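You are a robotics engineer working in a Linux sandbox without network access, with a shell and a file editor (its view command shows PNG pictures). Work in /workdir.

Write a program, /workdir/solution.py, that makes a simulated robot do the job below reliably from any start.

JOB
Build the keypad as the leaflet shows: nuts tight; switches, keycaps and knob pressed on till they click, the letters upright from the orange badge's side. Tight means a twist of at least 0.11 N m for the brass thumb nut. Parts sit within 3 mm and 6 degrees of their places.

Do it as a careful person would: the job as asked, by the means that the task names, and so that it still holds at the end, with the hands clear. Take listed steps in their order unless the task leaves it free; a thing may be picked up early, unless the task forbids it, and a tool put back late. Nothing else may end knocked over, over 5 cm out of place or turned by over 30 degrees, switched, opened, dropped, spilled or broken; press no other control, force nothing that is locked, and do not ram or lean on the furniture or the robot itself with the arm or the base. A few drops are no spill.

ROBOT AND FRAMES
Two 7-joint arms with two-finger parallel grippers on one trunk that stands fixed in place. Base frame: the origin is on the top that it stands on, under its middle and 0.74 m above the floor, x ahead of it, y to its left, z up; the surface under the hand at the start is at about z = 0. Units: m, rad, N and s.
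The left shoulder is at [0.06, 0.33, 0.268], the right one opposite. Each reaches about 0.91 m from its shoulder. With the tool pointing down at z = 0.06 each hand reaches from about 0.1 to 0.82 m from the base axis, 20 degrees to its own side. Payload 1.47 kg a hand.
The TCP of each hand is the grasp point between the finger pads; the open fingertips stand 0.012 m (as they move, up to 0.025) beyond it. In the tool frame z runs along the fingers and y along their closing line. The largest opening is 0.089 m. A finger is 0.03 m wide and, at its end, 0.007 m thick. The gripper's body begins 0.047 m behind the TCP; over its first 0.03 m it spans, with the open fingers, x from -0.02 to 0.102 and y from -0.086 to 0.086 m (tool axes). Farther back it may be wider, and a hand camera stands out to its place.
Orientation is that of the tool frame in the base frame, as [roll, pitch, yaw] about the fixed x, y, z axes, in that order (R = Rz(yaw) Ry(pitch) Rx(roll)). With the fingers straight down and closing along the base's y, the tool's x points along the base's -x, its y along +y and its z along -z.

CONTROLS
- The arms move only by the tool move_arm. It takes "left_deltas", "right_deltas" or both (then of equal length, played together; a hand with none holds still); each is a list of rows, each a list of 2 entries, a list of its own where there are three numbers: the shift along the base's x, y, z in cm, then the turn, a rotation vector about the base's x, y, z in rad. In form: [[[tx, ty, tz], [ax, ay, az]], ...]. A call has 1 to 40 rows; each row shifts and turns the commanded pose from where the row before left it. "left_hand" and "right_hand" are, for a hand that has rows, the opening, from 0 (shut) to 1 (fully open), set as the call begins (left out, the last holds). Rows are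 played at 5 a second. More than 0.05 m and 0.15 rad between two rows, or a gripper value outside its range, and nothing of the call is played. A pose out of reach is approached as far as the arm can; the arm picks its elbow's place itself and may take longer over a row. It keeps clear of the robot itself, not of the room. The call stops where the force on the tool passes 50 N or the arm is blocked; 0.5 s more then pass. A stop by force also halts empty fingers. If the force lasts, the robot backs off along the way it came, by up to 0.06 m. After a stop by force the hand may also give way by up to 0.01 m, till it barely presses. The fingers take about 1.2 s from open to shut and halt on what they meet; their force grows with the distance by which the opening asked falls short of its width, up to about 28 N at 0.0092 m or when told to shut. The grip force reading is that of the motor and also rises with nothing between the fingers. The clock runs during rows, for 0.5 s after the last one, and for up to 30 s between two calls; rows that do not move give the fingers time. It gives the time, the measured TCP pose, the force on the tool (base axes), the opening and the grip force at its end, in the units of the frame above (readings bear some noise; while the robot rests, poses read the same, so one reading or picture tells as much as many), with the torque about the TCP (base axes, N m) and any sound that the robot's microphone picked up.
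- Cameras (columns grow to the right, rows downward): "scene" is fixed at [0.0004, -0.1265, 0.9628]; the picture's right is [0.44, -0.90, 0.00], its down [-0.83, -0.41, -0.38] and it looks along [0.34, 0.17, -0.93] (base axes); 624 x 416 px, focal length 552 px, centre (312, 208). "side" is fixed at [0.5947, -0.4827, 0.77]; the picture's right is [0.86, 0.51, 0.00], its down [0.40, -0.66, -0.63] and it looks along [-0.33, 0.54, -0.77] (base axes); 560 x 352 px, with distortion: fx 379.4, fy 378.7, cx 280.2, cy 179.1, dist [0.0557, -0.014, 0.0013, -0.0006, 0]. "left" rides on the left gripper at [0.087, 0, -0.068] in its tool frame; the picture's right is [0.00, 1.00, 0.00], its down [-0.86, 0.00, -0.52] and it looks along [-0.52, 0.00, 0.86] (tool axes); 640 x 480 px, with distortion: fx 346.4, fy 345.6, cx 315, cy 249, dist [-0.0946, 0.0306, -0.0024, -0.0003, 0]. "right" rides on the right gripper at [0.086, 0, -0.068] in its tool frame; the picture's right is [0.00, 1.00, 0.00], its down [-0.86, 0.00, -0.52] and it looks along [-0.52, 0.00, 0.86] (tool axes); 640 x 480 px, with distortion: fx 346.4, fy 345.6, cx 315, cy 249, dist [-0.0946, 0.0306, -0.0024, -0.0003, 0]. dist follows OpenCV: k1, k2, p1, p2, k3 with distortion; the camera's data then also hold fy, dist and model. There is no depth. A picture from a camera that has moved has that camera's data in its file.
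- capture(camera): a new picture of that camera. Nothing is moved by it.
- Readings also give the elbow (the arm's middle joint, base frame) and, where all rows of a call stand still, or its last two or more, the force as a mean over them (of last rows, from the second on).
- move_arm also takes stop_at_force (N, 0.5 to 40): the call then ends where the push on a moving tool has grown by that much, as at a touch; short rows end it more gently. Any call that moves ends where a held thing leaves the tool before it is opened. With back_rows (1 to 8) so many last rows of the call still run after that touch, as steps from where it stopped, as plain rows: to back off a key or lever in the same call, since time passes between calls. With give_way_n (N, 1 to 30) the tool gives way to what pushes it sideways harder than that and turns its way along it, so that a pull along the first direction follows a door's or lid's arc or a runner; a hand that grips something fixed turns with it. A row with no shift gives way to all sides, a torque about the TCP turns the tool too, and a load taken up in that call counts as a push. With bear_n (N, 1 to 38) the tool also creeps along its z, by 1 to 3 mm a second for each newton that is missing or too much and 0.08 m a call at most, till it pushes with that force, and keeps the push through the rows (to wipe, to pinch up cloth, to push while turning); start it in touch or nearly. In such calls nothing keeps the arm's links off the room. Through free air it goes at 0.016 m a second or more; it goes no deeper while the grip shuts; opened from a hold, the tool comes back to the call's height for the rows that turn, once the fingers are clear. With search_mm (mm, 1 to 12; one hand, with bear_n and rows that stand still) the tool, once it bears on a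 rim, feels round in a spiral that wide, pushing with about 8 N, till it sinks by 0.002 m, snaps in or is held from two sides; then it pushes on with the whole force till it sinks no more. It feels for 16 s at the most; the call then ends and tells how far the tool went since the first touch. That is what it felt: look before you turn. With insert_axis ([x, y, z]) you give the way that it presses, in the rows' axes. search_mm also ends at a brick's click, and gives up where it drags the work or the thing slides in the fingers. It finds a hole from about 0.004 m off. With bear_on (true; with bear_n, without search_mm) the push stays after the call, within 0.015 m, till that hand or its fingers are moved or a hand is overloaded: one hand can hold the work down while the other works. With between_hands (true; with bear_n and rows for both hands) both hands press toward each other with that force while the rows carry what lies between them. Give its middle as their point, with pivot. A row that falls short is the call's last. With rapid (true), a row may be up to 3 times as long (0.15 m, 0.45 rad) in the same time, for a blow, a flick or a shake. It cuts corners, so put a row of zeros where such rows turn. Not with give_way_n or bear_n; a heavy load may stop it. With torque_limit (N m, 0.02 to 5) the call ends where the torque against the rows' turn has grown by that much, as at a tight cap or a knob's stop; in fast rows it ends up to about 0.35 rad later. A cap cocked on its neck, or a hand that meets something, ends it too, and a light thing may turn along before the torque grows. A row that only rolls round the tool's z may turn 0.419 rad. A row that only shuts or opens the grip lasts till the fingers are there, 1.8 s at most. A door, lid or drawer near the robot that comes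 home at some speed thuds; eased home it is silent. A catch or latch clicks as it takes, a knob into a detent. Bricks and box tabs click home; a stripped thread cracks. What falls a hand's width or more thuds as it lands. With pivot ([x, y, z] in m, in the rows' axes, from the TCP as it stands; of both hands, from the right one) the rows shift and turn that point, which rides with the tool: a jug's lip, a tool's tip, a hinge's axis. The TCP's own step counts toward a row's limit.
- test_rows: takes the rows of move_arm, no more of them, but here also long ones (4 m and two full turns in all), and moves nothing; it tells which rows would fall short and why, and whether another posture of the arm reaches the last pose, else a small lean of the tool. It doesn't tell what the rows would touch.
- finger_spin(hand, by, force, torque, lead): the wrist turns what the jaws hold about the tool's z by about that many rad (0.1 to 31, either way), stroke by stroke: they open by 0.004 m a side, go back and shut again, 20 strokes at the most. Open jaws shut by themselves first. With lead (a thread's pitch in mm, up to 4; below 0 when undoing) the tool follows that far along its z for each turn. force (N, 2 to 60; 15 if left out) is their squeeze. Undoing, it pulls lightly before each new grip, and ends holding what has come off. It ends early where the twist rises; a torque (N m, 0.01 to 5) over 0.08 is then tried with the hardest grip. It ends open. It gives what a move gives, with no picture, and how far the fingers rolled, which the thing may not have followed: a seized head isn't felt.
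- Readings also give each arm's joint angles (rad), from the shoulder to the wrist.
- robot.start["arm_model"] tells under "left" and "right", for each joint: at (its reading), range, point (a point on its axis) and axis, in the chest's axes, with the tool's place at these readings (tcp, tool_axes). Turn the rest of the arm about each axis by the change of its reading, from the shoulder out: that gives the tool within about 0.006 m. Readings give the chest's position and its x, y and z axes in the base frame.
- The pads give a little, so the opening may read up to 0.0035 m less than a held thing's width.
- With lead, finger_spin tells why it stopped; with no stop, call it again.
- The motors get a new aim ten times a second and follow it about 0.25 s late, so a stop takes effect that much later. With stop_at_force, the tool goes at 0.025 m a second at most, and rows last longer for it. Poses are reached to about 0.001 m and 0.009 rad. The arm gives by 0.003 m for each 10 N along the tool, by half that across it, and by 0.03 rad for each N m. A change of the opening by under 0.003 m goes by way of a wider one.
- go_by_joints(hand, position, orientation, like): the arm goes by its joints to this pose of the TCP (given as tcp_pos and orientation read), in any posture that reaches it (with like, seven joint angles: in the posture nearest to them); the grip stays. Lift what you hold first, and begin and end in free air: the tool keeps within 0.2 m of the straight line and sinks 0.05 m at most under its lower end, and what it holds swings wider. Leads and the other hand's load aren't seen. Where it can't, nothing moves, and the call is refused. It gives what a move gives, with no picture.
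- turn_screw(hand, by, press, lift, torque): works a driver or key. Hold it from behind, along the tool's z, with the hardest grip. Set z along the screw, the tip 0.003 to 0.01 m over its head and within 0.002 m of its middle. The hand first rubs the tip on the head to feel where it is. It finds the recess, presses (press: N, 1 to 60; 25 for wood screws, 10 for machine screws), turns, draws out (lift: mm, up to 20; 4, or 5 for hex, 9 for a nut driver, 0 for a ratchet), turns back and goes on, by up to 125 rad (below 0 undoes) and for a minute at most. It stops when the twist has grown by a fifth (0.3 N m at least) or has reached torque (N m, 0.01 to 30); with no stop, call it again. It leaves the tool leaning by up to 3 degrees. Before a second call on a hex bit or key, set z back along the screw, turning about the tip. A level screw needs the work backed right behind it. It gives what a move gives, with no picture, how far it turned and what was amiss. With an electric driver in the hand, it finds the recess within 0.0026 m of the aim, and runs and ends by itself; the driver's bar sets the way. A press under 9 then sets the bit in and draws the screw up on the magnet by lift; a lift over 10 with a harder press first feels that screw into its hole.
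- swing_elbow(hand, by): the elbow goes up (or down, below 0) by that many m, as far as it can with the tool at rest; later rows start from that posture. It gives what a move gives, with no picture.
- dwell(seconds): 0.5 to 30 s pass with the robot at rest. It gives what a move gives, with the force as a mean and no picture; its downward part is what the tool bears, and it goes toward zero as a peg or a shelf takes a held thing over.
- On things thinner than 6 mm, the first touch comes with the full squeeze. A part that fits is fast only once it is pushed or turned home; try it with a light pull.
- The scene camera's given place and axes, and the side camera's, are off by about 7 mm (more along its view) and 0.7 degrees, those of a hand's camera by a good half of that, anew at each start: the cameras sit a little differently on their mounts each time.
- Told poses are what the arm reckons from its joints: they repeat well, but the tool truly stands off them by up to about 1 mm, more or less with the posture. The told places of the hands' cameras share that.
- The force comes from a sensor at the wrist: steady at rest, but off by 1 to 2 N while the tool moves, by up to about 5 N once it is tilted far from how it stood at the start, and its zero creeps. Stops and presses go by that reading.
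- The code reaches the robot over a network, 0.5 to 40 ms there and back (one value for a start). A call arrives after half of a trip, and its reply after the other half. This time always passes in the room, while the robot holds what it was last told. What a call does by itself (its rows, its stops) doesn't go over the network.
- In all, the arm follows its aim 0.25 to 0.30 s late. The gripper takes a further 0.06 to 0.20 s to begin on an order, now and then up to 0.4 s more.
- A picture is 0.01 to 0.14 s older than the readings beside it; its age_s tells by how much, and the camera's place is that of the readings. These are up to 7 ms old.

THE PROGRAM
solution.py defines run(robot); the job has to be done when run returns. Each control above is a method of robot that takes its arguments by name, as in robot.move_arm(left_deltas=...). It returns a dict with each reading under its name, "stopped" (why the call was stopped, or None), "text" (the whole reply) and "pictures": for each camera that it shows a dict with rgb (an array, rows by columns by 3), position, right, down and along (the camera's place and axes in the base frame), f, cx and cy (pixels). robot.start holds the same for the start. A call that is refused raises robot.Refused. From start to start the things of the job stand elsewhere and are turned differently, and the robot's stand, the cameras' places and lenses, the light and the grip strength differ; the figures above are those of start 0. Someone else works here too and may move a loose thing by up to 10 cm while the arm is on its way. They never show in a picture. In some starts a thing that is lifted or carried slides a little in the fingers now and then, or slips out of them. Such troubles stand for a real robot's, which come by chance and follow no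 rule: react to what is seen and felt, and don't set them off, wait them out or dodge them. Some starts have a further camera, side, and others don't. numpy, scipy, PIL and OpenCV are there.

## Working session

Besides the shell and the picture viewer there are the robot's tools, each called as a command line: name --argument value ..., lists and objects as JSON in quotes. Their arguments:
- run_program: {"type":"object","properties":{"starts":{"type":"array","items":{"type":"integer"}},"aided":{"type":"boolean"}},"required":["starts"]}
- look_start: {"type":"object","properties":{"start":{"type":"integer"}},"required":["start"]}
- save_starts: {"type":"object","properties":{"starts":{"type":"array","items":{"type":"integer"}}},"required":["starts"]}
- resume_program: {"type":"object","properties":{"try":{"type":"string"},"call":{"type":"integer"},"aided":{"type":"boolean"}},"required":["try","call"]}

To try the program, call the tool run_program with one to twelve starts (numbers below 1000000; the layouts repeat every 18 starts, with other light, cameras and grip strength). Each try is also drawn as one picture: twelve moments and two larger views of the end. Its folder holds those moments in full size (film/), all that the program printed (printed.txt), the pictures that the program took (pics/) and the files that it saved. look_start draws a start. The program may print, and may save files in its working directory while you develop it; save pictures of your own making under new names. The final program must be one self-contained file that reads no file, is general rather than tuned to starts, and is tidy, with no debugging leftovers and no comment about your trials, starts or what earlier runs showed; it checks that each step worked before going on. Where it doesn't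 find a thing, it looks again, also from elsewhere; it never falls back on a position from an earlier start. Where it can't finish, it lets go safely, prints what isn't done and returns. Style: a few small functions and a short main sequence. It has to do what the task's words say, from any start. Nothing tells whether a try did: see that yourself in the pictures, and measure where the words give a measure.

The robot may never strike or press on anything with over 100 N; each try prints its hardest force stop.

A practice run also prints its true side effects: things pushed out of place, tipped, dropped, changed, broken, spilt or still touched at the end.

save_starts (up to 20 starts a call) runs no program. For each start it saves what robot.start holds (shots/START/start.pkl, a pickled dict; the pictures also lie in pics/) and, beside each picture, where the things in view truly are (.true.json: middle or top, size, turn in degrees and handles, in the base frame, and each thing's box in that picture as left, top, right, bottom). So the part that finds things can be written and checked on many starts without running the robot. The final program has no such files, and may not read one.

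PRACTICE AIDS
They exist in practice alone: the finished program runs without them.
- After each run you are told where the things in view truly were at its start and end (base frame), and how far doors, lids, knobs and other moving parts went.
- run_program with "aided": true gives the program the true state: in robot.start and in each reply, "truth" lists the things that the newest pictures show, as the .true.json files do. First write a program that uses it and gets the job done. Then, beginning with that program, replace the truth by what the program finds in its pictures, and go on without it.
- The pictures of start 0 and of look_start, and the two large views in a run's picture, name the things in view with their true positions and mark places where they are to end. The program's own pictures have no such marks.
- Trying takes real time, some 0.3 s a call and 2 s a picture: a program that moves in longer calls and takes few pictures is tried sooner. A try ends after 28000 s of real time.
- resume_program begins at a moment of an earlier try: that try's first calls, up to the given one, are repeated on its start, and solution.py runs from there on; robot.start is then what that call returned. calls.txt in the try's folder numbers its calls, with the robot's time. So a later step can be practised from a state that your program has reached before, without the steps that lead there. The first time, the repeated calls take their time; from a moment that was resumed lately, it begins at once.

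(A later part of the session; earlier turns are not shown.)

View /workdir/tmp/scenes0.png

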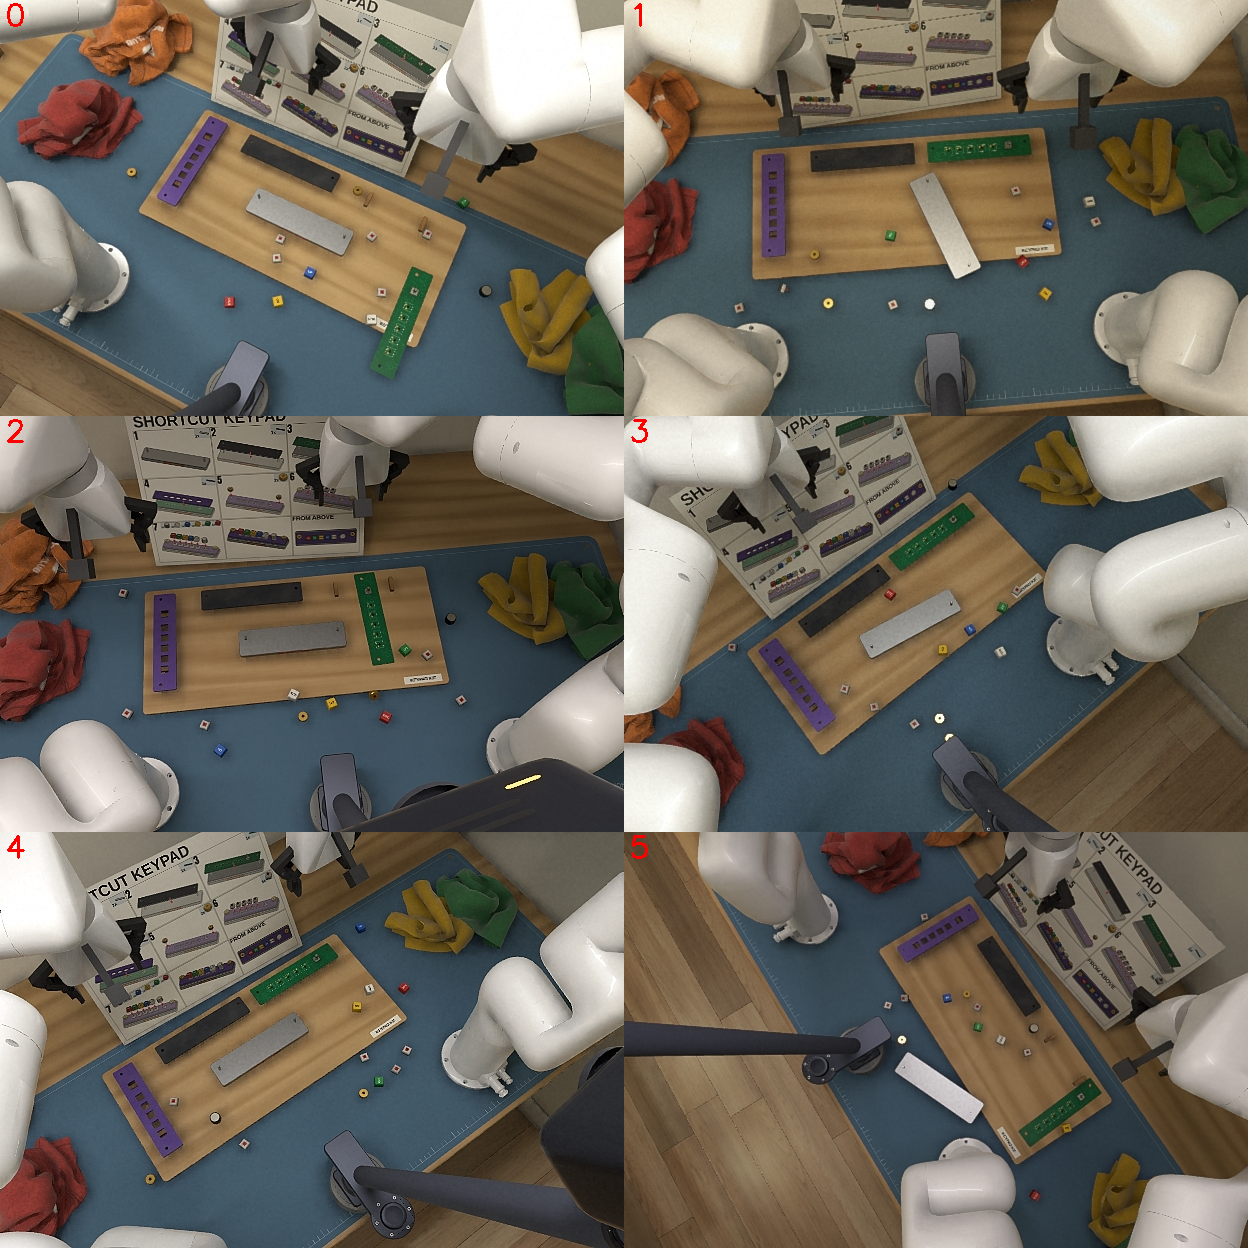

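View /workdir/tmp/scenes1.png

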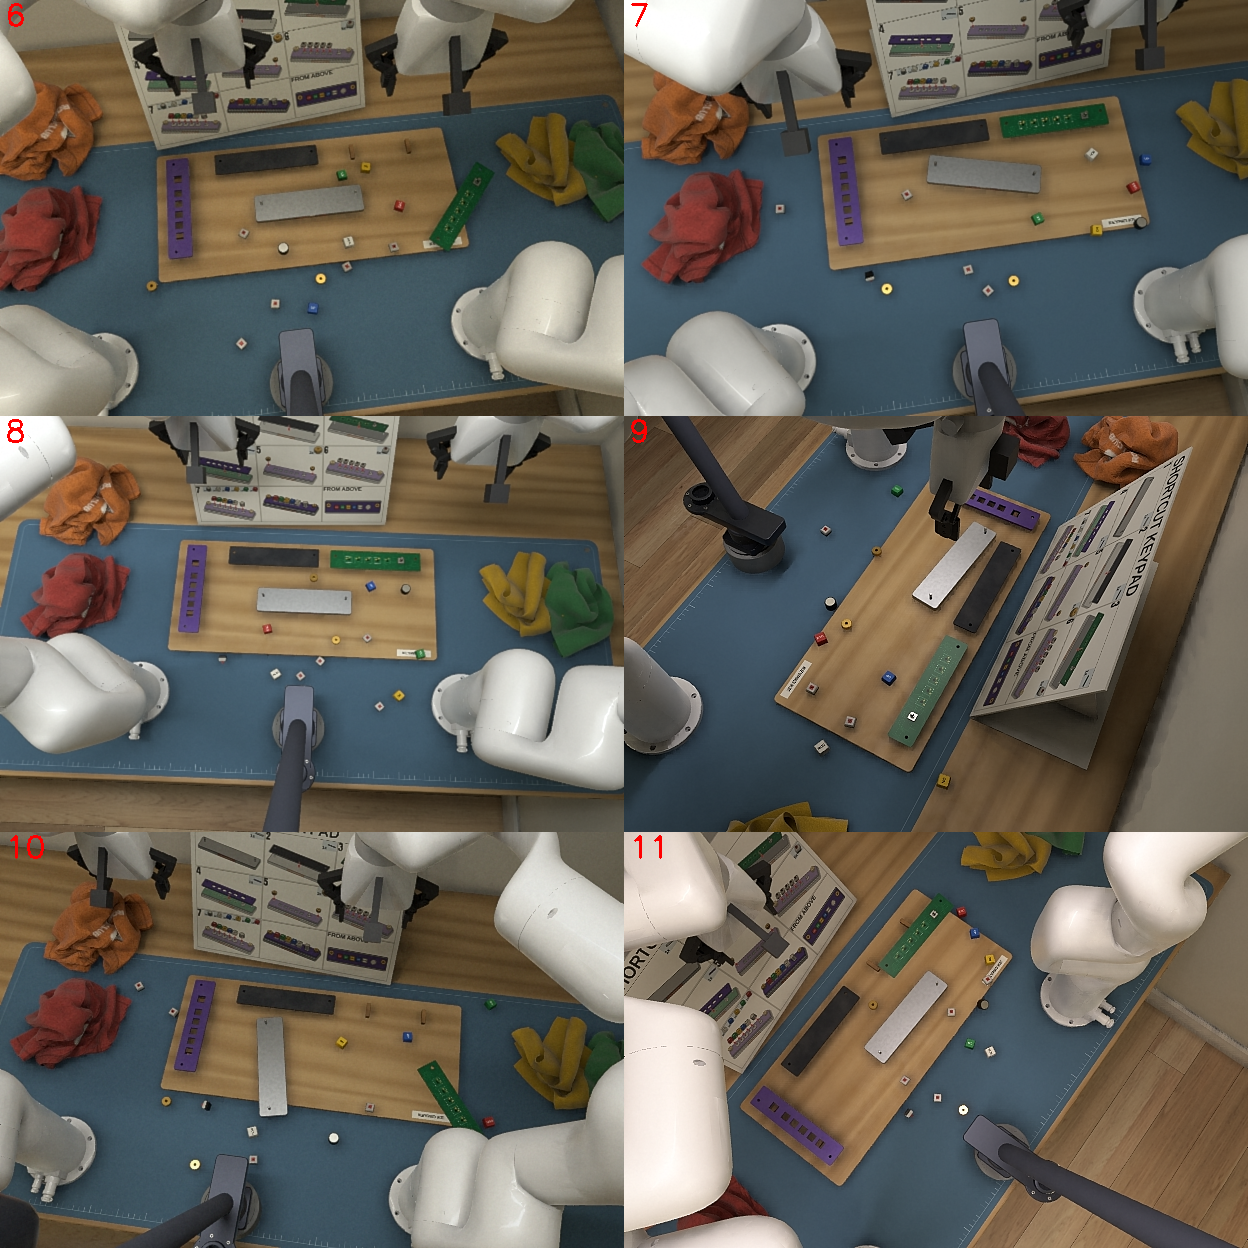

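View /workdir/tmp/scenes2.png

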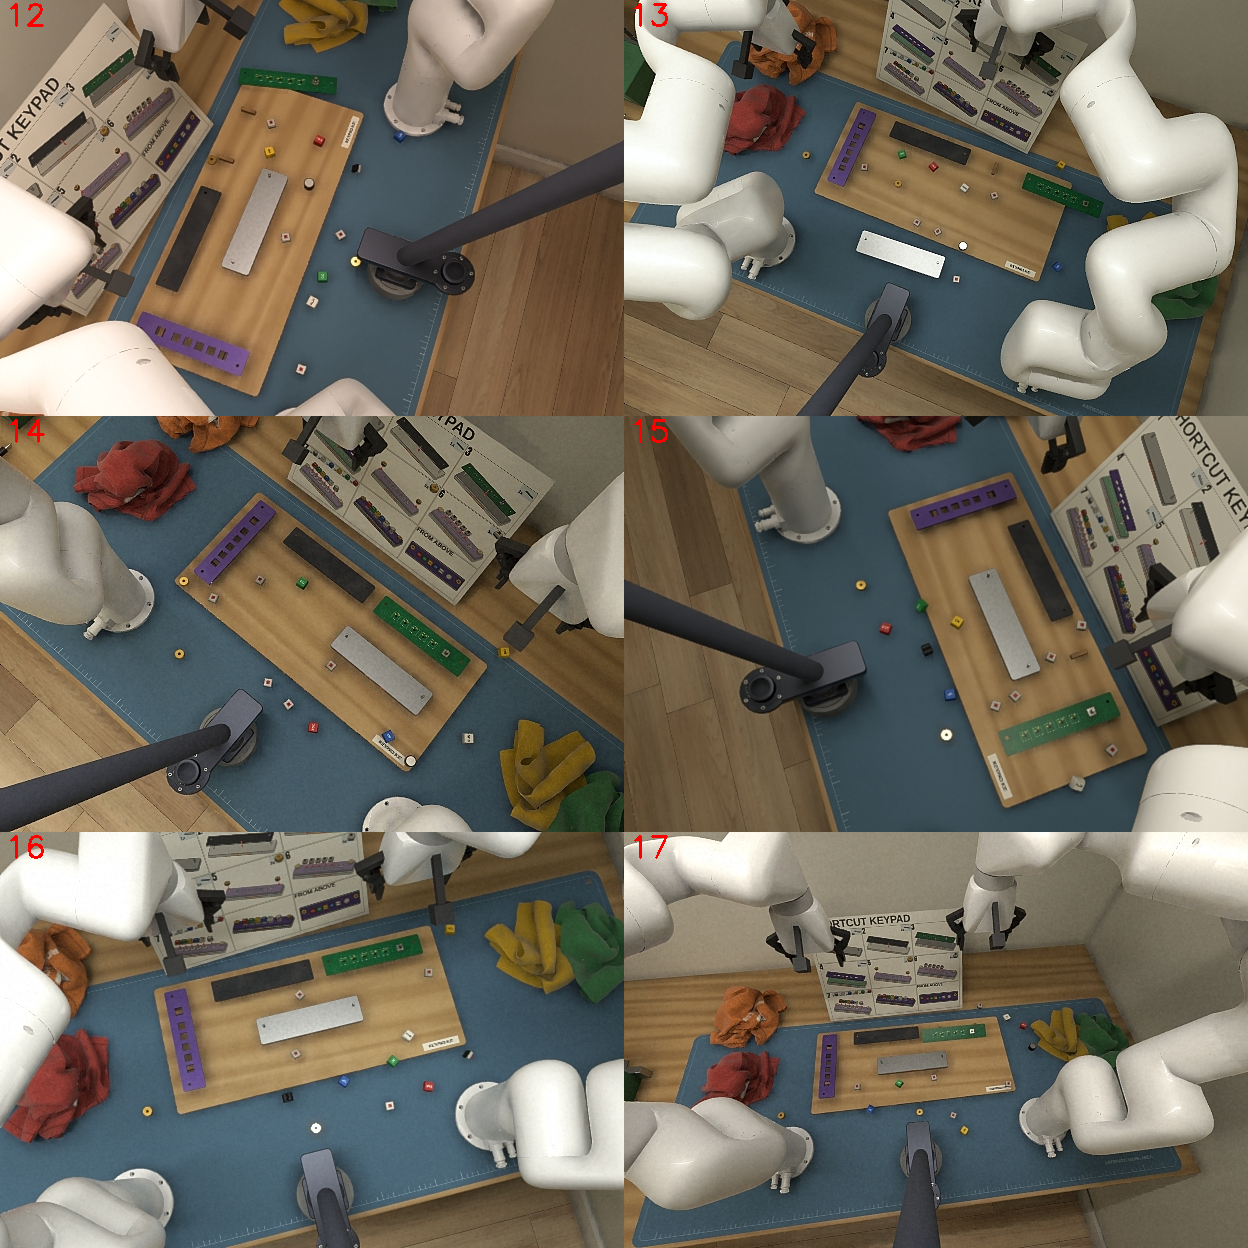

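```bash
cd /workdir; cat > tmp/truth.py <<'E'
import json,glob,sys
def truth(s):
    out={}
    for f in sorted(glob.glob(f'shots/{s}/pics/*.true.json')):
        for t in json.load(open(f))['things']:
            out[(t['name'],tuple(t['centre']))]=t
    return list(out.values())
if __name__=='__main__':
  for s in range(18):
    T=truth(s)
    print('==',s,len(T))
    line=[]
    for t in T:
        n=t['name'].replace('keypad ','').replace('brass thumb ','').replace(' keycap','').replace('key ','')
        c=t['centre']
        line.append(f"{n}({c[0]*1000:.0f},{c[1]*1000:.0f},{c[2]*1000:.0f};{t['yaw']:.0f}"+(f";TILT{t['tilt']} {t['size']}" if t['tilt'] else '')+')')
    print(' '.join(line))
E
python3 tmp/truth.py
```

```text
== 0 16
base(315,50,22;-90) foam strip(413,120,19;-90) circuit board(234,-191,18;1) switch plate(335,288,20;0) nut(419,-20,14;-96) nut(263,384,6;135) switch(234,54,16;123) switch(269,65,16;92) switch(261,-139,16;-160) switch(397,-170,16;176) switch(348,-81,16;-16) red(128,92,6;30) green(490,-207,6;161) yellow(168,17,6;-139) blue(237,-11,14;-90) white(210,-142,14;117)
== 1 16
base(271,-22,22;-159) foam strip(413,120,19;-90) circuit board(413,-100,27;-90) switch plate(335,288,20;0) nut(147,194,6;110) nut(235,215,14;73) switch(180,274,7;159;TILT99 [0.016, 0.016, 0.016]) switch(135,81,8;-162) switch(151,352,8;106) switch(255,-300,8;19) switch(324,-159,16;18) red(193,-157,11;125;TILT27 [0.018, 0.018, 0.012]) green(259,77,14;-16) yellow(132,-190,6;-134) blue(256,-212,14;-123) white(294,-294,6;95)
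== 2 16
base(315,50,22;-90) foam strip(413,120,19;-90) circuit board(347,-110,18;3) switch plate(335,288,20;0) nut(193,-87,8;-83;TILT50 [0.017, 0.017, 0.011]) nut(166,45,6;-21) switch(205,358,8;-32) switch(451,372,8;69) switch(256,-197,16;-149) switch(166,-243,8;25) switch(169,220,8;-117) red(150,-102,6;-124) green(271,-158,14;122) yellow(185,-9,6;106) blue(122,195,6;47) white(206,58,14;58)
== 3 16
base(295,-101,22;81) foam strip(413,-30,19;-90) circuit board(413,-250,27;-90) switch plate(335,138,20;0) nut(118,-30,6;66) nut(78,-22,6;117) switch(139,13,8;-91) switch(271,74,16;33) switch(474,195,8;-41) switch(217,-306,16;-161) switch(210,51,16;-117) red(368,-107,14;-165) green(208,-261,14;119) yellow(215,-116,14;142) blue(213,-183,14;-7) white(143,-201,6;-12)
== 4 16
base(315,0,22;-90) foam strip(413,70,19;-90) circuit board(413,-150,27;-90) switch plate(335,238,20;0) nut(220,297,6;-108) nut(127,-110,6;77) switch(319,191,16;-125) switch(184,-157,8;-104) switch(176,126,8;19) switch(129,-192,8;20) switch(148,-233,8;-63) red(260,-317,6;102) green(130,-149,6;-35) yellow(278,-209,14;51) blue(429,-334,6;-99) white(295,-254,14;165)
== 5 16
base(100,-155,18;113;TILT4 [0.2, 0.052, 0.027]) foam strip(363,-30,19;-90) circuit board(291,-338,18;3) switch plate(285,138,20;0) nut(88,-24,6;95) nut(262,-15,14;-74) switch(142,52,12;137;TILT42 [0.016, 0.016, 0.016]) switch(281,190,8;69) switch(302,-194,16;-106) switch(102,58,8;39) switch(266,-52,16;-59) red(149,-451,6;23) green(243,-90,14;43) yellow(282,-371,14;-19) blue(221,1,14;159) white(269,-141,14;-149)
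== 6 16
base(315,-50,22;-90) foam strip(413,20,19;-90) circuit board(281,-336,17;-40;TILT5 [0.196, 0.042, 0.02]) switch plate(335,188,20;0) nut(195,242,6;-123) nut(172,-54,6;-144) switch(271,74,16;144) switch(138,30,8;-9) switch(77,93,8;-139) switch(213,-191,16;98) switch(189,-103,8;19) red(291,-216,14;-25) green(366,-119,14;-173) yellow(376,-166,14;-104) blue(123,-34,6;-104) white(232,-112,14;-171)
== 7 16
base(330,-57,22;-104) foam strip(413,20,19;-90) circuit board(413,-200,27;-90) switch plate(335,188,20;0) nut(137,-76,6;63) nut(154,138,6;-125) switch(167,-3,8;-83) switch(312,83,16;24) switch(179,164,7;-82;TILT127 [0.016, 0.016, 0.016]) switch(320,306,8;84) switch(127,-30,8;35) red(269,-314,14;-164) green(237,-136,14;16) yellow(202,-232,14;-10) blue(319,-351,6;-102) white(340,-254,14;130)
== 8 16
base(265,0,22;-90) foam strip(363,70,19;-90) circuit board(363,-150,27;-90) switch plate(285,238,20;0) nut(319,-18,14;-88) nut(183,-69,14;7) switch(139,-38,9;49;TILT12 [0.016, 0.016, 0.016]) switch(51,-161,8;-47) switch(106,1,8;-48) switch(190,-134,16;132) switch(135,164,7;92;TILT99 [0.016, 0.016, 0.016]) red(202,75,14;16) green(161,-244,14;-163) yellow(74,-200,6;134) blue(305,-141,14;30) white(109,52,6;126)
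== 9 16
base(341,135,22;-97) foam strip(413,120,19;-90) circuit board(413,-100,27;-90) switch plate(335,288,20;0) nut(201,94,14;172) nut(234,-61,14;-126) switch(281,355,7;-36;TILT99 [0.016, 0.016, 0.016]) switch(278,224,16;-133) switch(331,-205,16;107) switch(88,96,8;79) switch(248,-186,16;-88) red(210,-104,14;54) green(157,245,6;-11) yellow(499,-217,6;-80) blue(346,-113,14;170) white(312,-258,6;67)
== 10 16
base(271,-24,21;12;TILT1 [0.2, 0.052, 0.027]) foam strip(413,-30,19;-90) circuit board(234,-373,18;-145) switch plate(335,138,20;0) nut(176,161,6;-74) nut(67,81,6;-78) switch(360,191,9;63;TILT10 [0.016, 0.016, 0.016]) switch(213,-218,16;174) switch(409,275,8;40) switch(178,86,7;172;TILT99 [0.016, 0.016, 0.016]) switch(90,-21,8;-172) red(217,-437,6;111) green(463,-437,6;38) yellow(336,-151,14;-120) blue(365,-277,14;-175) white(140,-10,6;-158)
== 11 16
base(296,-101,22;88) foam strip(413,20,19;-90) circuit board(380,-248,23;-92;TILT14 [0.196, 0.042, 0.02]) switch plate(335,188,20;0) nut(363,-81,14;-14) nut(101,-21,6;79) switch(231,-160,16;37) switch(223,0,16;92) switch(179,45,7;-1;TILT99 [0.016, 0.016, 0.016]) switch(212,-255,16;162) switch(154,-11,8;124) red(340,-344,6;-126) green(166,-132,6;19) yellow(233,-292,14;137) blue(290,-320,14;137) white(125,-142,6;-28)
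== 12 16
base(265,0,22;-90) foam strip(363,70,19;-90) circuit board(317,-300,15;-166;TILT7 [0.196, 0.042, 0.02]) switch plate(285,238,20;0) nut(72,9,6;180) nut(387,-83,14;-103) switch(113,-29,8;142) switch(203,11,16;-61) switch(99,214,8;0) switch(126,-163,7;-81;TILT127 [0.016, 0.016, 0.016]) switch(311,-193,16;37) red(212,-191,14;-7) green(118,54,6;-70) yellow(292,-136,14;128) blue(70,-257,6;-113) white(119,102,6;-98)
== 13 16
base(143,33,14;-86) foam strip(413,70,19;-90) circuit board(412,-267,20;-89;TILT6 [0.196, 0.042, 0.02]) switch plate(335,238,20;0) nut(293,102,14;-138) nut(277,334,6;134) switch(222,-26,16;-127) switch(350,-117,16;129) switch(224,26,16;-101) switch(300,191,16;17) switch(138,-106,8;104) red(363,41,14;63) green(363,122,14;128) yellow(483,-239,6;77) blue(250,-309,6;-28) white(341,-46,14;75)
== 14 16
base(265,-132,22;-91) foam strip(363,70,19;-90) circuit board(363,-150,27;-90) switch plate(285,238,20;0) nut(162,260,14;170) nut(54,172,6;11) switch(213,-57,16;-180) switch(256,151,16;100) switch(111,-42,8;-101) switch(117,12,8;-60) switch(173,195,16;18) red(107,-102,6;30) green(303,86,14;-84) yellow(439,-288,6;-139) blue(179,-215,14;-114) white(268,-327,6;36)
== 15 16
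base(315,0,22;-90) foam strip(413,70,19;-90) circuit board(333,-190,23;-1;TILT3 [0.196, 0.042, 0.02]) switch plate(335,238,20;0) nut(157,-143,6;116) nut(109,154,6;111) switch(366,-84,16;135) switch(248,-128,16;49) switch(284,-124,16;-157) switch(438,-51,16;59) switch(393,-257,16;21) red(124,63,6;-40) green(194,79,12;-149;TILT45 [0.018, 0.018, 0.012]) yellow(242,29,14;-54) blue(186,-83,6;168) white(321,-285,12;-34;TILT33 [0.018, 0.018, 0.012])
== 16 16
base(315,-50,22;-90) foam strip(413,20,19;-90) circuit board(413,-200,27;-90) switch plate(335,188,20;0) nut(115,-12,6;108) nut(220,283,6;-96) switch(258,-9,16;19) switch(122,-155,8;-94) switch(352,-297,16;163) switch(368,-43,16;30) switch(178,-326,7;-48;TILT99 [0.016, 0.016, 0.016]) red(140,-236,6;66) green(201,-183,14;-54) yellow(431,-366,6;72) blue(187,-85,6;44) white(241,-224,14;-141)
== 17 16
base(265,0,22;-90) foam strip(363,70,19;-90) circuit board(344,-134,26;-90;TILT25 [0.196, 0.042, 0.02]) switch plate(285,238,20;0) nut(156,357,6;138) nut(122,-7,6;6) switch(210,157,16;-94) switch(212,-56,16;-173) switch(169,-260,16;-18) switch(102,-95,8;60) switch(446,-236,8;67) red(356,-356,6;57) green(207,42,14;49) yellow(60,-117,6;-41) blue(144,123,12;-122;TILT30 [0.018, 0.018, 0.012]) white(391,-311,6;-71;TILT180 [0.018, 0.018, 0.012])
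```

```bash
cd /workdir; cat > solution.py <<'E'
import numpy as np, time, pickle
from scipy.spatial.transform import Rotation as Rot
DOWN = np.diag([-1., 1., -1.])
def Rz(a): return Rot.from_rotvec([0,0,a]).as_matrix()
def Ry(a): return Rot.from_rotvec([0,a,0]).as_matrix()
class B:
    def __init__(s, robot):
        s.r = robot; s.last = robot.start
    def pose(s, h):
        return np.array(s.last[h+'_tcp_pos']), Rot.from_euler('xyz', s.last[h+'_orientation']).as_matrix()
    def go(s, h, p, R, **kw):
        p0, R0 = s.pose(h)
        d = np.array(p)-p0; w = Rot.from_matrix(R@R0.T).as_rotvec()
        n = int(max(1, np.ceil(np.linalg.norm(d)/0.04), np.ceil(np.linalg.norm(w)/0.14)))
        rows = [[list(d*100/n), list(w/n)]]*n
        t=time.time()
        s.last = s.r.move_arm(**{h+'_deltas': rows}, **kw)
        print('go', h, np.round(p,4), '->', s.last[h+'_tcp_pos'], s.last['stopped'], list(s.last['pictures']), time.time()-t)
    def cap(s, c):
        t=time.time()
        r = s.r.capture(camera=c)
        print('cap', c, time.time()-t, list(r))
        return r
def run(robot):
    b = B(robot)
    print([m for m in dir(robot) if not m.startswith('_')])
    b.go('right', [0.35,-0.35,0.35], DOWN)
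    print(b.last['text'])
    print(b.last)
    for (y,z) in [(0.12,0.18)]:
        b.go('left', [0.42,y,0.25], Ry(-0.45)@DOWN)
        r=b.cap('left'); print(r['text'])
    for y in (0.22,0.12,0.02):
        b.go('left', [0.44,y,0.15], Ry(-0.25)@DOWN)
        b.cap('left')
    for y in (0.02,0.12,0.22):
        b.go('left', [0.49,y,0.25], Ry(-0.25)@DOWN)
        b.cap('left')
    b.go('left', [0.3,0.05,0.2], DOWN)
    b.go('left', [0.3,0.05,0.1], DOWN)
    b.cap('left')
    b.go('left', [0.36,0.05,0.08], DOWN)
    b.cap('left')
    b.go('left', [0.28,0.05,0.06], Ry(-0.4)@DOWN)
    b.cap('left')
E
```

```text
(no output)
```

run_program --starts '[0]'

```text
start 0: the program ran to its end; ended at 20 s after 22 calls; force stops 0; side effects: none; picture: runs/002_start0/film.png
truly, at the start (base frame, m): keypad base middle [0.315, 0.05, 0.022], turned -90.0 degrees; foam strip middle [0.413, 0.12, 0.019], turned -90.0 degrees; keypad circuit board middle [0.234, -0.191, 0.018], turned 1.0 degrees; switch plate middle [0.335, 0.288, 0.02], turned 0.0 degrees; brass thumb nut middle [0.419, -0.02, 0.014], turned -96.0 degrees; brass thumb nut middle [0.263, 0.384, 0.006], turned 135.0 degrees; key switch middle [0.234, 0.054, 0.016], turned 123.0 degrees; key switch middle [0.269, 0.065, 0.016], turned 92.0 degrees; key switch middle [0.261, -0.139, 0.016], turned -160.0 degrees; key switch middle [0.397, -0.17, 0.016], turned 176.0 degrees; key switch middle [0.348, -0.081, 0.016], turned -16.0 degrees; red keycap middle [0.128, 0.092, 0.006], turned 30.0 degrees; green keycap middle [0.49, -0.207, 0.006], turned 161.0 degrees; yellow keycap middle [0.168, 0.017, 0.006], turned -139.0 degrees; blue keycap middle [0.237, -0.011, 0.014], turned -90.0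 degrees; white keycap middle [0.21, -0.142, 0.014], turned 117.0 degrees
truly, at the end (base frame, m): keypad base middle [0.315, 0.05, 0.022], turned -90.0 degrees; foam strip middle [0.413, 0.12, 0.019], turned -90.0 degrees; keypad circuit board middle [0.234, -0.191, 0.018], turned 1.0 degrees; switch plate middle [0.335, 0.288, 0.02], turned 0.0 degrees; brass thumb nut middle [0.419, -0.02, 0.014], turned -96.0 degrees; brass thumb nut middle [0.263, 0.384, 0.006], turned 135.0 degrees; key switch middle [0.234, 0.054, 0.016], turned 123.0 degrees; key switch middle [0.269, 0.065, 0.016], turned 92.0 degrees; key switch middle [0.261, -0.139, 0.016], turned -160.0 degrees; key switch middle [0.397, -0.17, 0.016], turned 176.0 degrees; key switch middle [0.348, -0.081, 0.016], turned -16.0 degrees; red keycap middle [0.128, 0.092, 0.006], turned 30.0 degrees; green keycap middle [0.49, -0.207, 0.006], turned 161.0 degrees; yellow keycap middle [0.168, 0.017, 0.006], turned -139.0 degrees; blue keycap middle [0.237, -0.011, 0.014], turned -90.0 degrees; white keycap middle [0.21, -0.142, 0.014], turned 117.0 degrees
9]\nchest axes: [[1.0, -0.0001, 0.0], [0.0001, 1.0, 0.0], [0.0, 0.0, 1.0]]", 'time_s': 2.0, 'left_tcp_pos': [0.443, 0.1332, 0.2601], 'left_orientation': [-3.14, 0.0, -3.14], 'left_force': [0.4, -0.3, 0.3], 'left_ft_torque': [0.05, 0.07, 0.0], 'left_width': 0.0889, 'left_grasp_force': 0.0, 'left_joint angles': [0.702, -0.154, -0.215, 2.112, -0.033, 1.18, -2.637], 'left_elbow': [0.072, 0.3349, 0.565], 'right_tcp_pos': [0.3491, -0.3502, 0.3492], 'right_orientation': [3.14, 0.0, -3.142], 'right_force': [-0.2, 0.2, -0.1], 'right_ft_torque': [-0.02, -0.02, 0.01], 'right_width': 0.0889, 'right_grasp_force': 0.0, 'right_joint angles': [0.822, -0.812, -0.552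, 2.231, -0.389, 1.635, -2.747], 'right_elbow': [-0.044, -0.4822, 0.5018], "right joints allow a turn about the tool's z of": [6.283, -1.396], 'chest position': [0.0001, 0.0002, 0.2679], 'chest axes': [[1.0, -0.0001, 0.0], [0.0001, 1.0, 0.0], [0.0, 0.0, 1.0]], 'pictures': {}}
go left [0.42 0.12 0.25] -> [0.42, 0.1198, 0.2497] None [] 1.3711416721343994
cap left 1.3927948474884033 ['stopped', 'text', 'taken', 'pictures']
taken
go left [0.44 0.22 0.15] -> [0.4399, 0.2199, 0.1504] None [] 1.5221202373504639
cap left 1.1316769123077393 ['stopped', 'text', 'taken', 'pictures']
go left [0.44 0.12 0.15] -> [0.4401, 0.1209, 0.1504] None [] 1.8550283908843994
cap left 1.8568062782287598 ['stopped', 'text', 'taken', 'pictures']
go left [0.44 0.02 0.15] -> [0.4404, 0.0195, 0.1495] None [] 1.191960096359253
cap left 1.4658246040344238 ['stopped', 'text', 'taken', 'pictures']
go left [0.49 0.02 0.25] -> [0.4897, 0.0195, 0.2495] None [] 1.647695541381836
cap left 1.2771806716918945 ['stopped', 'text', 'taken', 'pictures']
go left [0.49 0.12 0.25] -> [0.4895, 0.12, 0.2507] None [] 1.080582618713379
cap left 1.3147847652435303 ['stopped', 'text', 'taken', 'pictures']
go left [0.49 0.22 0.25] -> [0.49, 0.2207, 0.2503] None [] 1.0868940353393555
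cap left 1.6416559219360352 ['stopped', 'text', 'taken', 'pictures']
go left [0.3  0.05 0.2 ] -> [0.3014, 0.0496, 0.2005] None [] 2.430156946182251
go left [0.3  0.05 0.1 ] -> [0.2995, 0.0502, 0.0993] None [] 1.3954942226409912
cap left 1.3682546615600586 ['stopped', 'text', 'taken', 'pictures']
go left [0.36 0.05 0.08] -> [0.3588, 0.0494, 0.0802] None [] 1.5656070709228516
cap left 1.6337039470672607 ['stopped', 'text', 'taken', 'pictures']
go left [0.28 0.05 0.06] -> [0.2808, 0.0501, 0.0603] None [] 1.7883093357086182
cap left 1.1820485591888428 ['stopped', 'text', 'taken', 'pictures']
```

```bash
cd /workdir; ls runs/002_start0 runs/002_start0/*/; head -c 2500 runs/002_start0/printed.txt; cat runs/002_start0/calls.txt
```

```text
runs/002_start0:
calls.txt
film
film.png
pics
printed.txt
solution.py

runs/002_start0/film/:
00_0s.png
01_0s.png
02_7s.png
03_7s.png
04_7s.png
05_12s.png
06_12s.png
07_18s.png
08_18s.png
09_18s.png
10_20s.png
11_20s.png

runs/002_start0/pics/:
000_left.json
000_left.png
000_right.json
000_right.png
000_scene.json
000_scene.png
000_side.json
000_side.png
003_left.json
003_left.png
005_left.json
005_left.png
008_left.json
008_left.png
010_left.json
010_left.png
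012_left.json
012_left.png
014_left.json
014_left.png
017_left.json
017_left.png
020_left.json
020_left.png
023_left.json
023_left.png
025_left.json
025_left.png
['Refused', 'start']
go right [ 0.35 -0.35  0.35] -> [0.3491, -0.3502, 0.3492] None [] 1.7983505725860596
time_s: 2.0
left_tcp_pos: [0.443, 0.1332, 0.2601]
left_orientation: [-3.14, 0.0, -3.14]
left_force: [0.4, -0.3, 0.3]
left_ft_torque: [0.05, 0.07, 0.0]
left_width: 0.0889
left_grasp_force: 0.0
left_joint angles: [0.702, -0.154, -0.215, 2.112, -0.033, 1.18, -2.637]
left_elbow: [0.072, 0.3349, 0.565]
right_tcp_pos: [0.3491, -0.3502, 0.3492]
right_orientation: [3.14, 0.0, -3.142]
right_force: [-0.2, 0.2, -0.1]
right_ft_torque: [-0.02, -0.02, 0.01]
right_width: 0.0889
right_grasp_force: 0.0
right_joint angles: [0.822, -0.812, -0.552, 2.231, -0.389, 1.635, -2.747]
right_elbow: [-0.044, -0.4822, 0.5018]
right joints allow a turn about the tool's z of: [6.283, -1.396]
chest position: [0.0001, 0.0002, 0.2679]
chest axes: [[1.0, -0.0001, 0.0], [0.0001, 1.0, 0.0], [0.0, 0.0, 1.0]]
{'stopped': None, 'text': "time_s: 2.0\nleft_tcp_pos: [0.443, 0.1332, 0.2601]\nleft_orientation: [-3.14, 0.0, -3.14]\nleft_force: [0.4, -0.3, 0.3]\nleft_ft_torque: [0.05, 0.07, 0.0]\nleft_width: 0.0889\nleft_grasp_force: 0.0\nleft_joint angles: [0.702, -0.154, -0.215, 2.112, -0.033, 1.18, -2.637]\nleft_elbow: [0.072, 0.3349, 0.565]\nright_tcp_pos: [0.3491, -0.3502, 0.3492]\nright_orientation: [3.14, 0.0, -3.142]\nright_force: [-0.2, 0.2, -0.1]\nright_ft_torque: [-0.02, -0.02, 0.01]\nright_width: 0.0889\nright_grasp_force: 0.0\nright_joint angles: [0.822, -0.812, -0.552, 2.231, -0.389, 1.635, -2.747]\nright_elbow: [-0.044, -0.4822, 0.5018]\nright joints allow a turn about the tool's z of: [6.283, -1.396]\nchest position: [0.0001, 0.0002, 0.2679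]\nchest axes: [[1.0, -0.0001, 0.0], [0.0001, 1.0, 0.0], [0.0, 0.0, 1.0]]", 'time_s': 2.0, 'left_tcp_pos': [0.443, 0.1332, 0.2601], 'left_orientation': [-3.14, 0.0, -3.14], 'left_force': [0.4, -0.3, 0.3], 'left_ft_torque': [0.05, 0.07, 0.0], 'left_width': 0.0889, 'left_grasp_force': 0.0, 'left_joint angles': [0.702, -0.154, -0.215, 2.112, -0.033, 1.18, -2.637], 'left_elbow': [0.072, 0.3349, 0.565], 'right_tcp_pos': [0.3491, -0.3502, 0.3492], 'right_orientation': [3.14, 0.0, -3.142], 'right_force': [-0.2, 0.2, -0.1], 'right_ft_torque': [-0.02, -0.02, 0.01], 'right_width': 0.0889, 'right_grasp_force': 0.0, 'right_joint angles': [0.822, -0.812, -0.552, 2.231, -0.389, 1.635, -2.747], 'right_elbow': [-0.044, -0.4822, 0.5018], "right joints allow a turn about the tool's z of": [6.283, -1.396], 'chest position': [0.0001, 0.0002, 0.2679], 'chest axes': [[11 2.0 s move_arm
2 3.3 s move_arm
3 3.4 s capture
4 4.7 s move_arm
5 4.7 s capture
6 6.7 s move_arm
7 6.7 s capture
8 8.0 s move_arm
9 8.0 s capture
10 10.0 s move_arm
11 10.0 s capture
12 11.2 s move_arm
13 11.2 s capture
14 12.4 s move_arm
15 12.4 s capture
16 15.2 s move_arm
17 16.4 s move_arm
18 16.4 s capture
19 18.1 s move_arm
20 18.2 s capture
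21 20.1 s move_arm
22 20.2 s capture
```

```bash
cd /workdir; python3 -c "
import cv2, numpy as np
P='runs/002_start0/pics/'
ims=[cv2.imread(P+f'{n:03d}_left.png')[::-1,::-1] for n in (14,12,17,5,8,10)]
ims=[cv2.imread(P+f'{n:03d}_left.png')[::-1,::-1] for n in (17,14,12,5,8,10)]
cv2.imwrite('tmp/a.png',np.vstack([np.hstack(ims[:3]),np.hstack(ims[3:])]))
"
```

```text
(no output)
```

View /workdir/tmp/a.png

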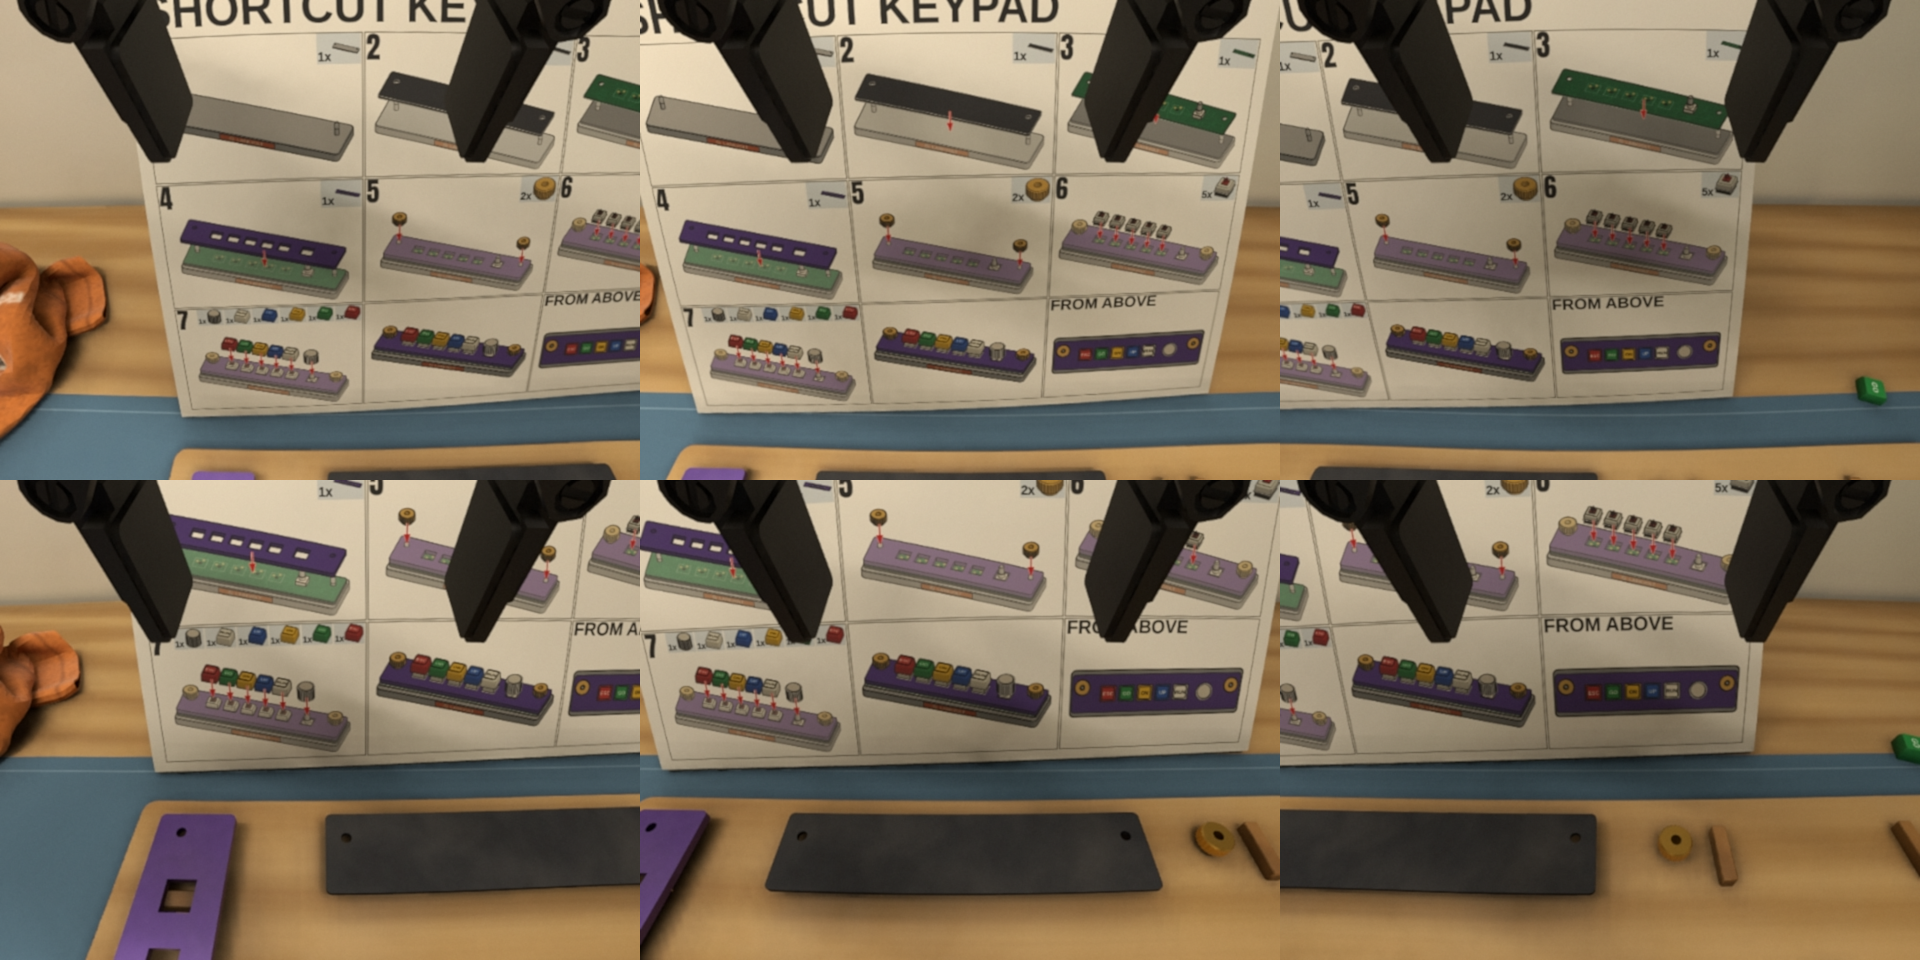

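```bash
cd /workdir; python3 -c "
import cv2, numpy as np
P='runs/002_start0/pics/'
ims=[cv2.imread(P+f'{n:03d}_left.png')[::-1,::-1] for n in (20,23,25)]
a=cv2.imread(P+'008_left.png')[::-1,::-1]
a=cv2.resize(a[130:290,200:626],None,fx=3,fy=3,interpolation=cv2.INTER_CUBIC)
b=np.zeros((480,1280,3),np.uint8); b[:,:a.shape[1]]=a
cv2.imwrite('tmp/a.png',np.vstack([np.hstack([ims[0],ims[2]]),b]))
"
```

```text
(no output)
```

View /workdir/tmp/a.png

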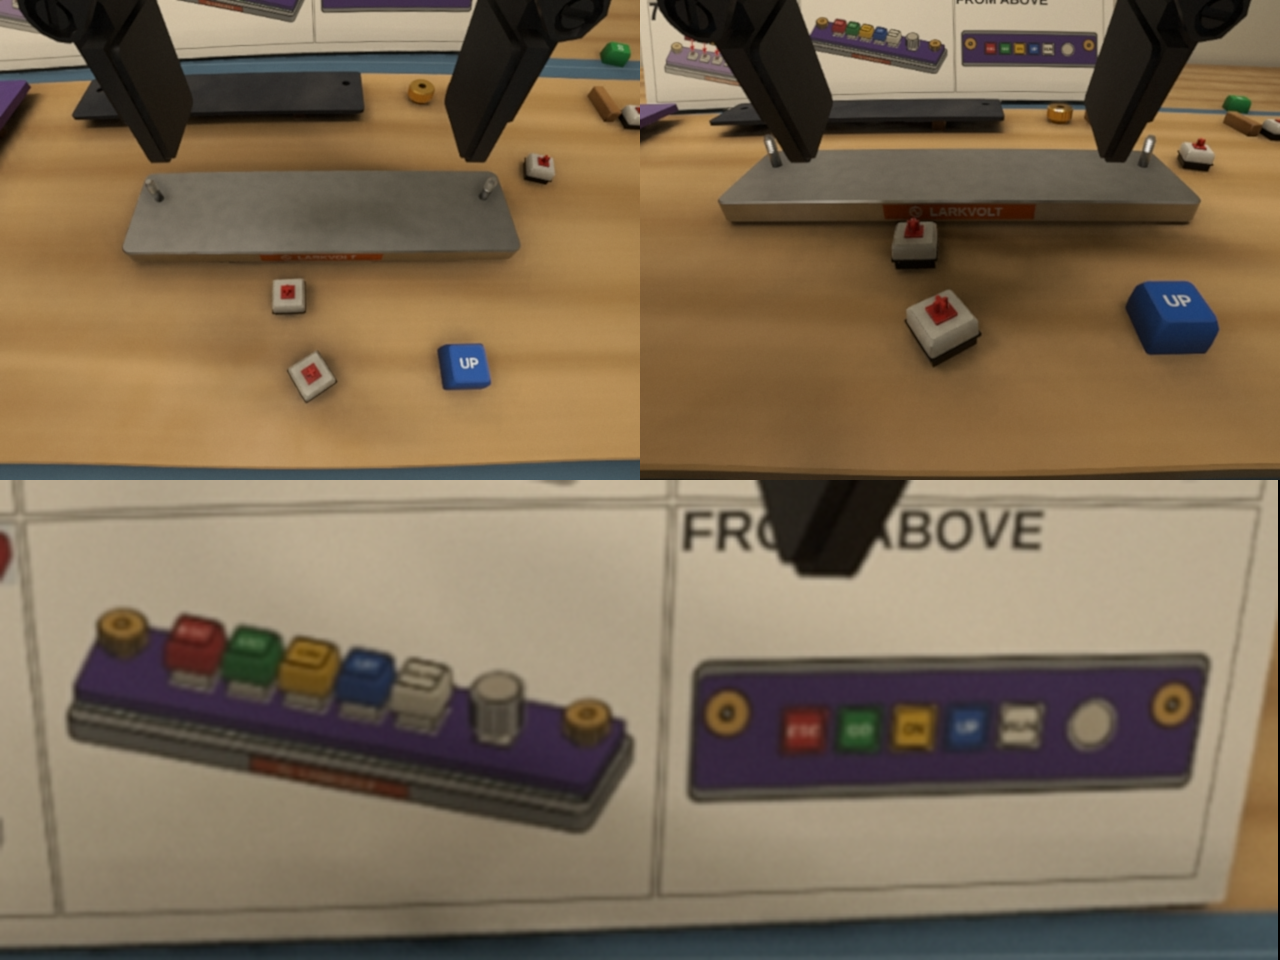

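```bash
cd /workdir; mkdir -p dev; cat > dev/base0.py <<'E'
import numpy as np, time, pickle, os
from scipy.spatial.transform import Rotation as Rot
np.set_printoptions(precision=4, suppress=True, linewidth=200)
DOWN = np.diag([-1., 1., -1.])
def Rz(a): return Rot.from_rotvec([0,0,a]).as_matrix()
def Ry(a): return Rot.from_rotvec([0,a,0]).as_matrix()
def Rx(a): return Rot.from_rotvec([a,0,0]).as_matrix()
CAMR = np.array([[0,1,0],[-0.8563,0,-0.5165],[-0.5165,0,0.8563]]).T
CAMP = np.array([0.087,0,-0.068])
class B:
    def __init__(s, robot):
        s.r = robot; s.last = robot.start; s.log=[]
    def pose(s, h):
        return np.array(s.last[h+'_tcp_pos']), Rot.from_euler('xyz', s.last[h+'_orientation']).as_matrix()
    def go(s, h, p, R, step=0.045, quiet=False, **kw):
        p0, R0 = s.pose(h)
        d = np.array(p)-p0; w = Rot.from_matrix(R@R0.T).as_rotvec()
        n = int(max(1, np.ceil(np.linalg.norm(d)/step), np.ceil(np.linalg.norm(w)/0.14)))
        rows = [[list(d*100/n), list(w/n)]]*n
        s.last = s.r.move_arm(**{h+'_deltas': rows}, **kw)
        p1,R1=s.pose(h)
        if not quiet: print('go', h, np.round(p,4), 'err', (p1-p)*1000, Rot.from_matrix(R1@R.T).as_rotvec()*1000, s.last['stopped'], 'F',s.last[h+'_force'],'w',s.last[h+'_width'],s.last[h+'_grasp_force'], s.last['time_s'])
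    def rows(s,h,rows,**kw):
        s.last = s.r.move_arm(**{h+'_deltas': rows}, **kw)
        s.show(h)
    def show(s,h):
        print('  ',h,s.last[h+'_tcp_pos'],s.last[h+'_orientation'],s.last['stopped'],'F',s.last[h+'_force'],'T',s.last[h+'_ft_torque'],'w',s.last[h+'_width'],s.last[h+'_grasp_force'],s.last['time_s'],[l for l in s.last['text'].split('\n') if not l.startswith(('left','right','chest','time'))])
    def grip(s,h,o,n=1):
        s.rows(h,[[[0,0,0],[0,0,0]]]*n,**{h+'_hand':o})
    def cap(s, c, tag=''):
        r = s.r.capture(camera=c)
        s.log.append(dict(cam=c,tag=tag,pic=r['pictures'][c],truth=r.get('truth'),read={k:v for k,v in s.last.items() if k not in('pictures',)}))
        return r
    def aim(s,h,target,dist,yaw,elev,**kw):
        """camera looks at target from dist, elev = angle of view from vertical"""
        R=Rz(yaw)@Ry(-(elev-0.5427))@DOWN
        c=np.array(target)-dist*(R@CAMR)[:,2]
        s.go(h,c-R@CAMP,R,**kw)
    def save(s,name='log.pkl'):
        pickle.dump(s.log,open(name,'wb'))
E
cat > dev/e1.py <<'E'
def run(robot):
    b = B(robot)
    print(os.getcwd())
    Z=[[0,0,0],[0,0,0]]
    b.go('left', [0.3,0.45,0.35], DOWN)
    h='right'
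    b.go(h,[0.3,-0.05,0.2],DOWN)
    for k in range(2): b.rows(h,[Z])
    b.last=robot.dwell(seconds=1); b.show(h)
    for d in ([0.03,0,0],[0.03,0,0],[0.03,0,0],[-0.03,0,0],[-0.03,0,0],[-0.03,0,0],[0,0.1,0],[0,0.1,0],[0,-0.1,0],[0,-0.1,0],[0,0,0.1],[0,0,-0.1]):
        b.rows(h,[[d,[0,0,0]]])
    for d in (0.003,0.003,-0.003,-0.003):
        b.rows(h,[[[0,0,0],[0,0,d]]])
    print(robot.test_rows(right_deltas=[[[-25,5,-17],[0,0,0]]]))
    for yaw in (0,1.57,-1.57,-2.8):
        for elev,dist in ((0.55,0.25),(0.1,0.2),(0.9,0.25)):
            if yaw==-2.8 and elev>0.6: continue
            b.aim(h,[0.28,0.0,0.01],dist,yaw,elev)
            b.cap(h,'cal')
        if yaw==1.57: b.aim(h,[0.28,0,0.01],0.25,0,0.55)
    b.aim(h,[0.28,0,0.01],0.25,-1.4,0.55)
    b.aim(h,[0.28,0,0.01],0.25,0,0.55)
    b.go(h,[0.35,-0.1,0.12],DOWN)
    for o in (1,0.8,0.6,0.4,0.3,0.2,0.1,0):
        b.grip(h,o); b.cap(h,'finger')
    b.grip(h,1)
    b.save()
E
cat dev/base0.py dev/e1.py > solution.py
```

```text
(no output)
```

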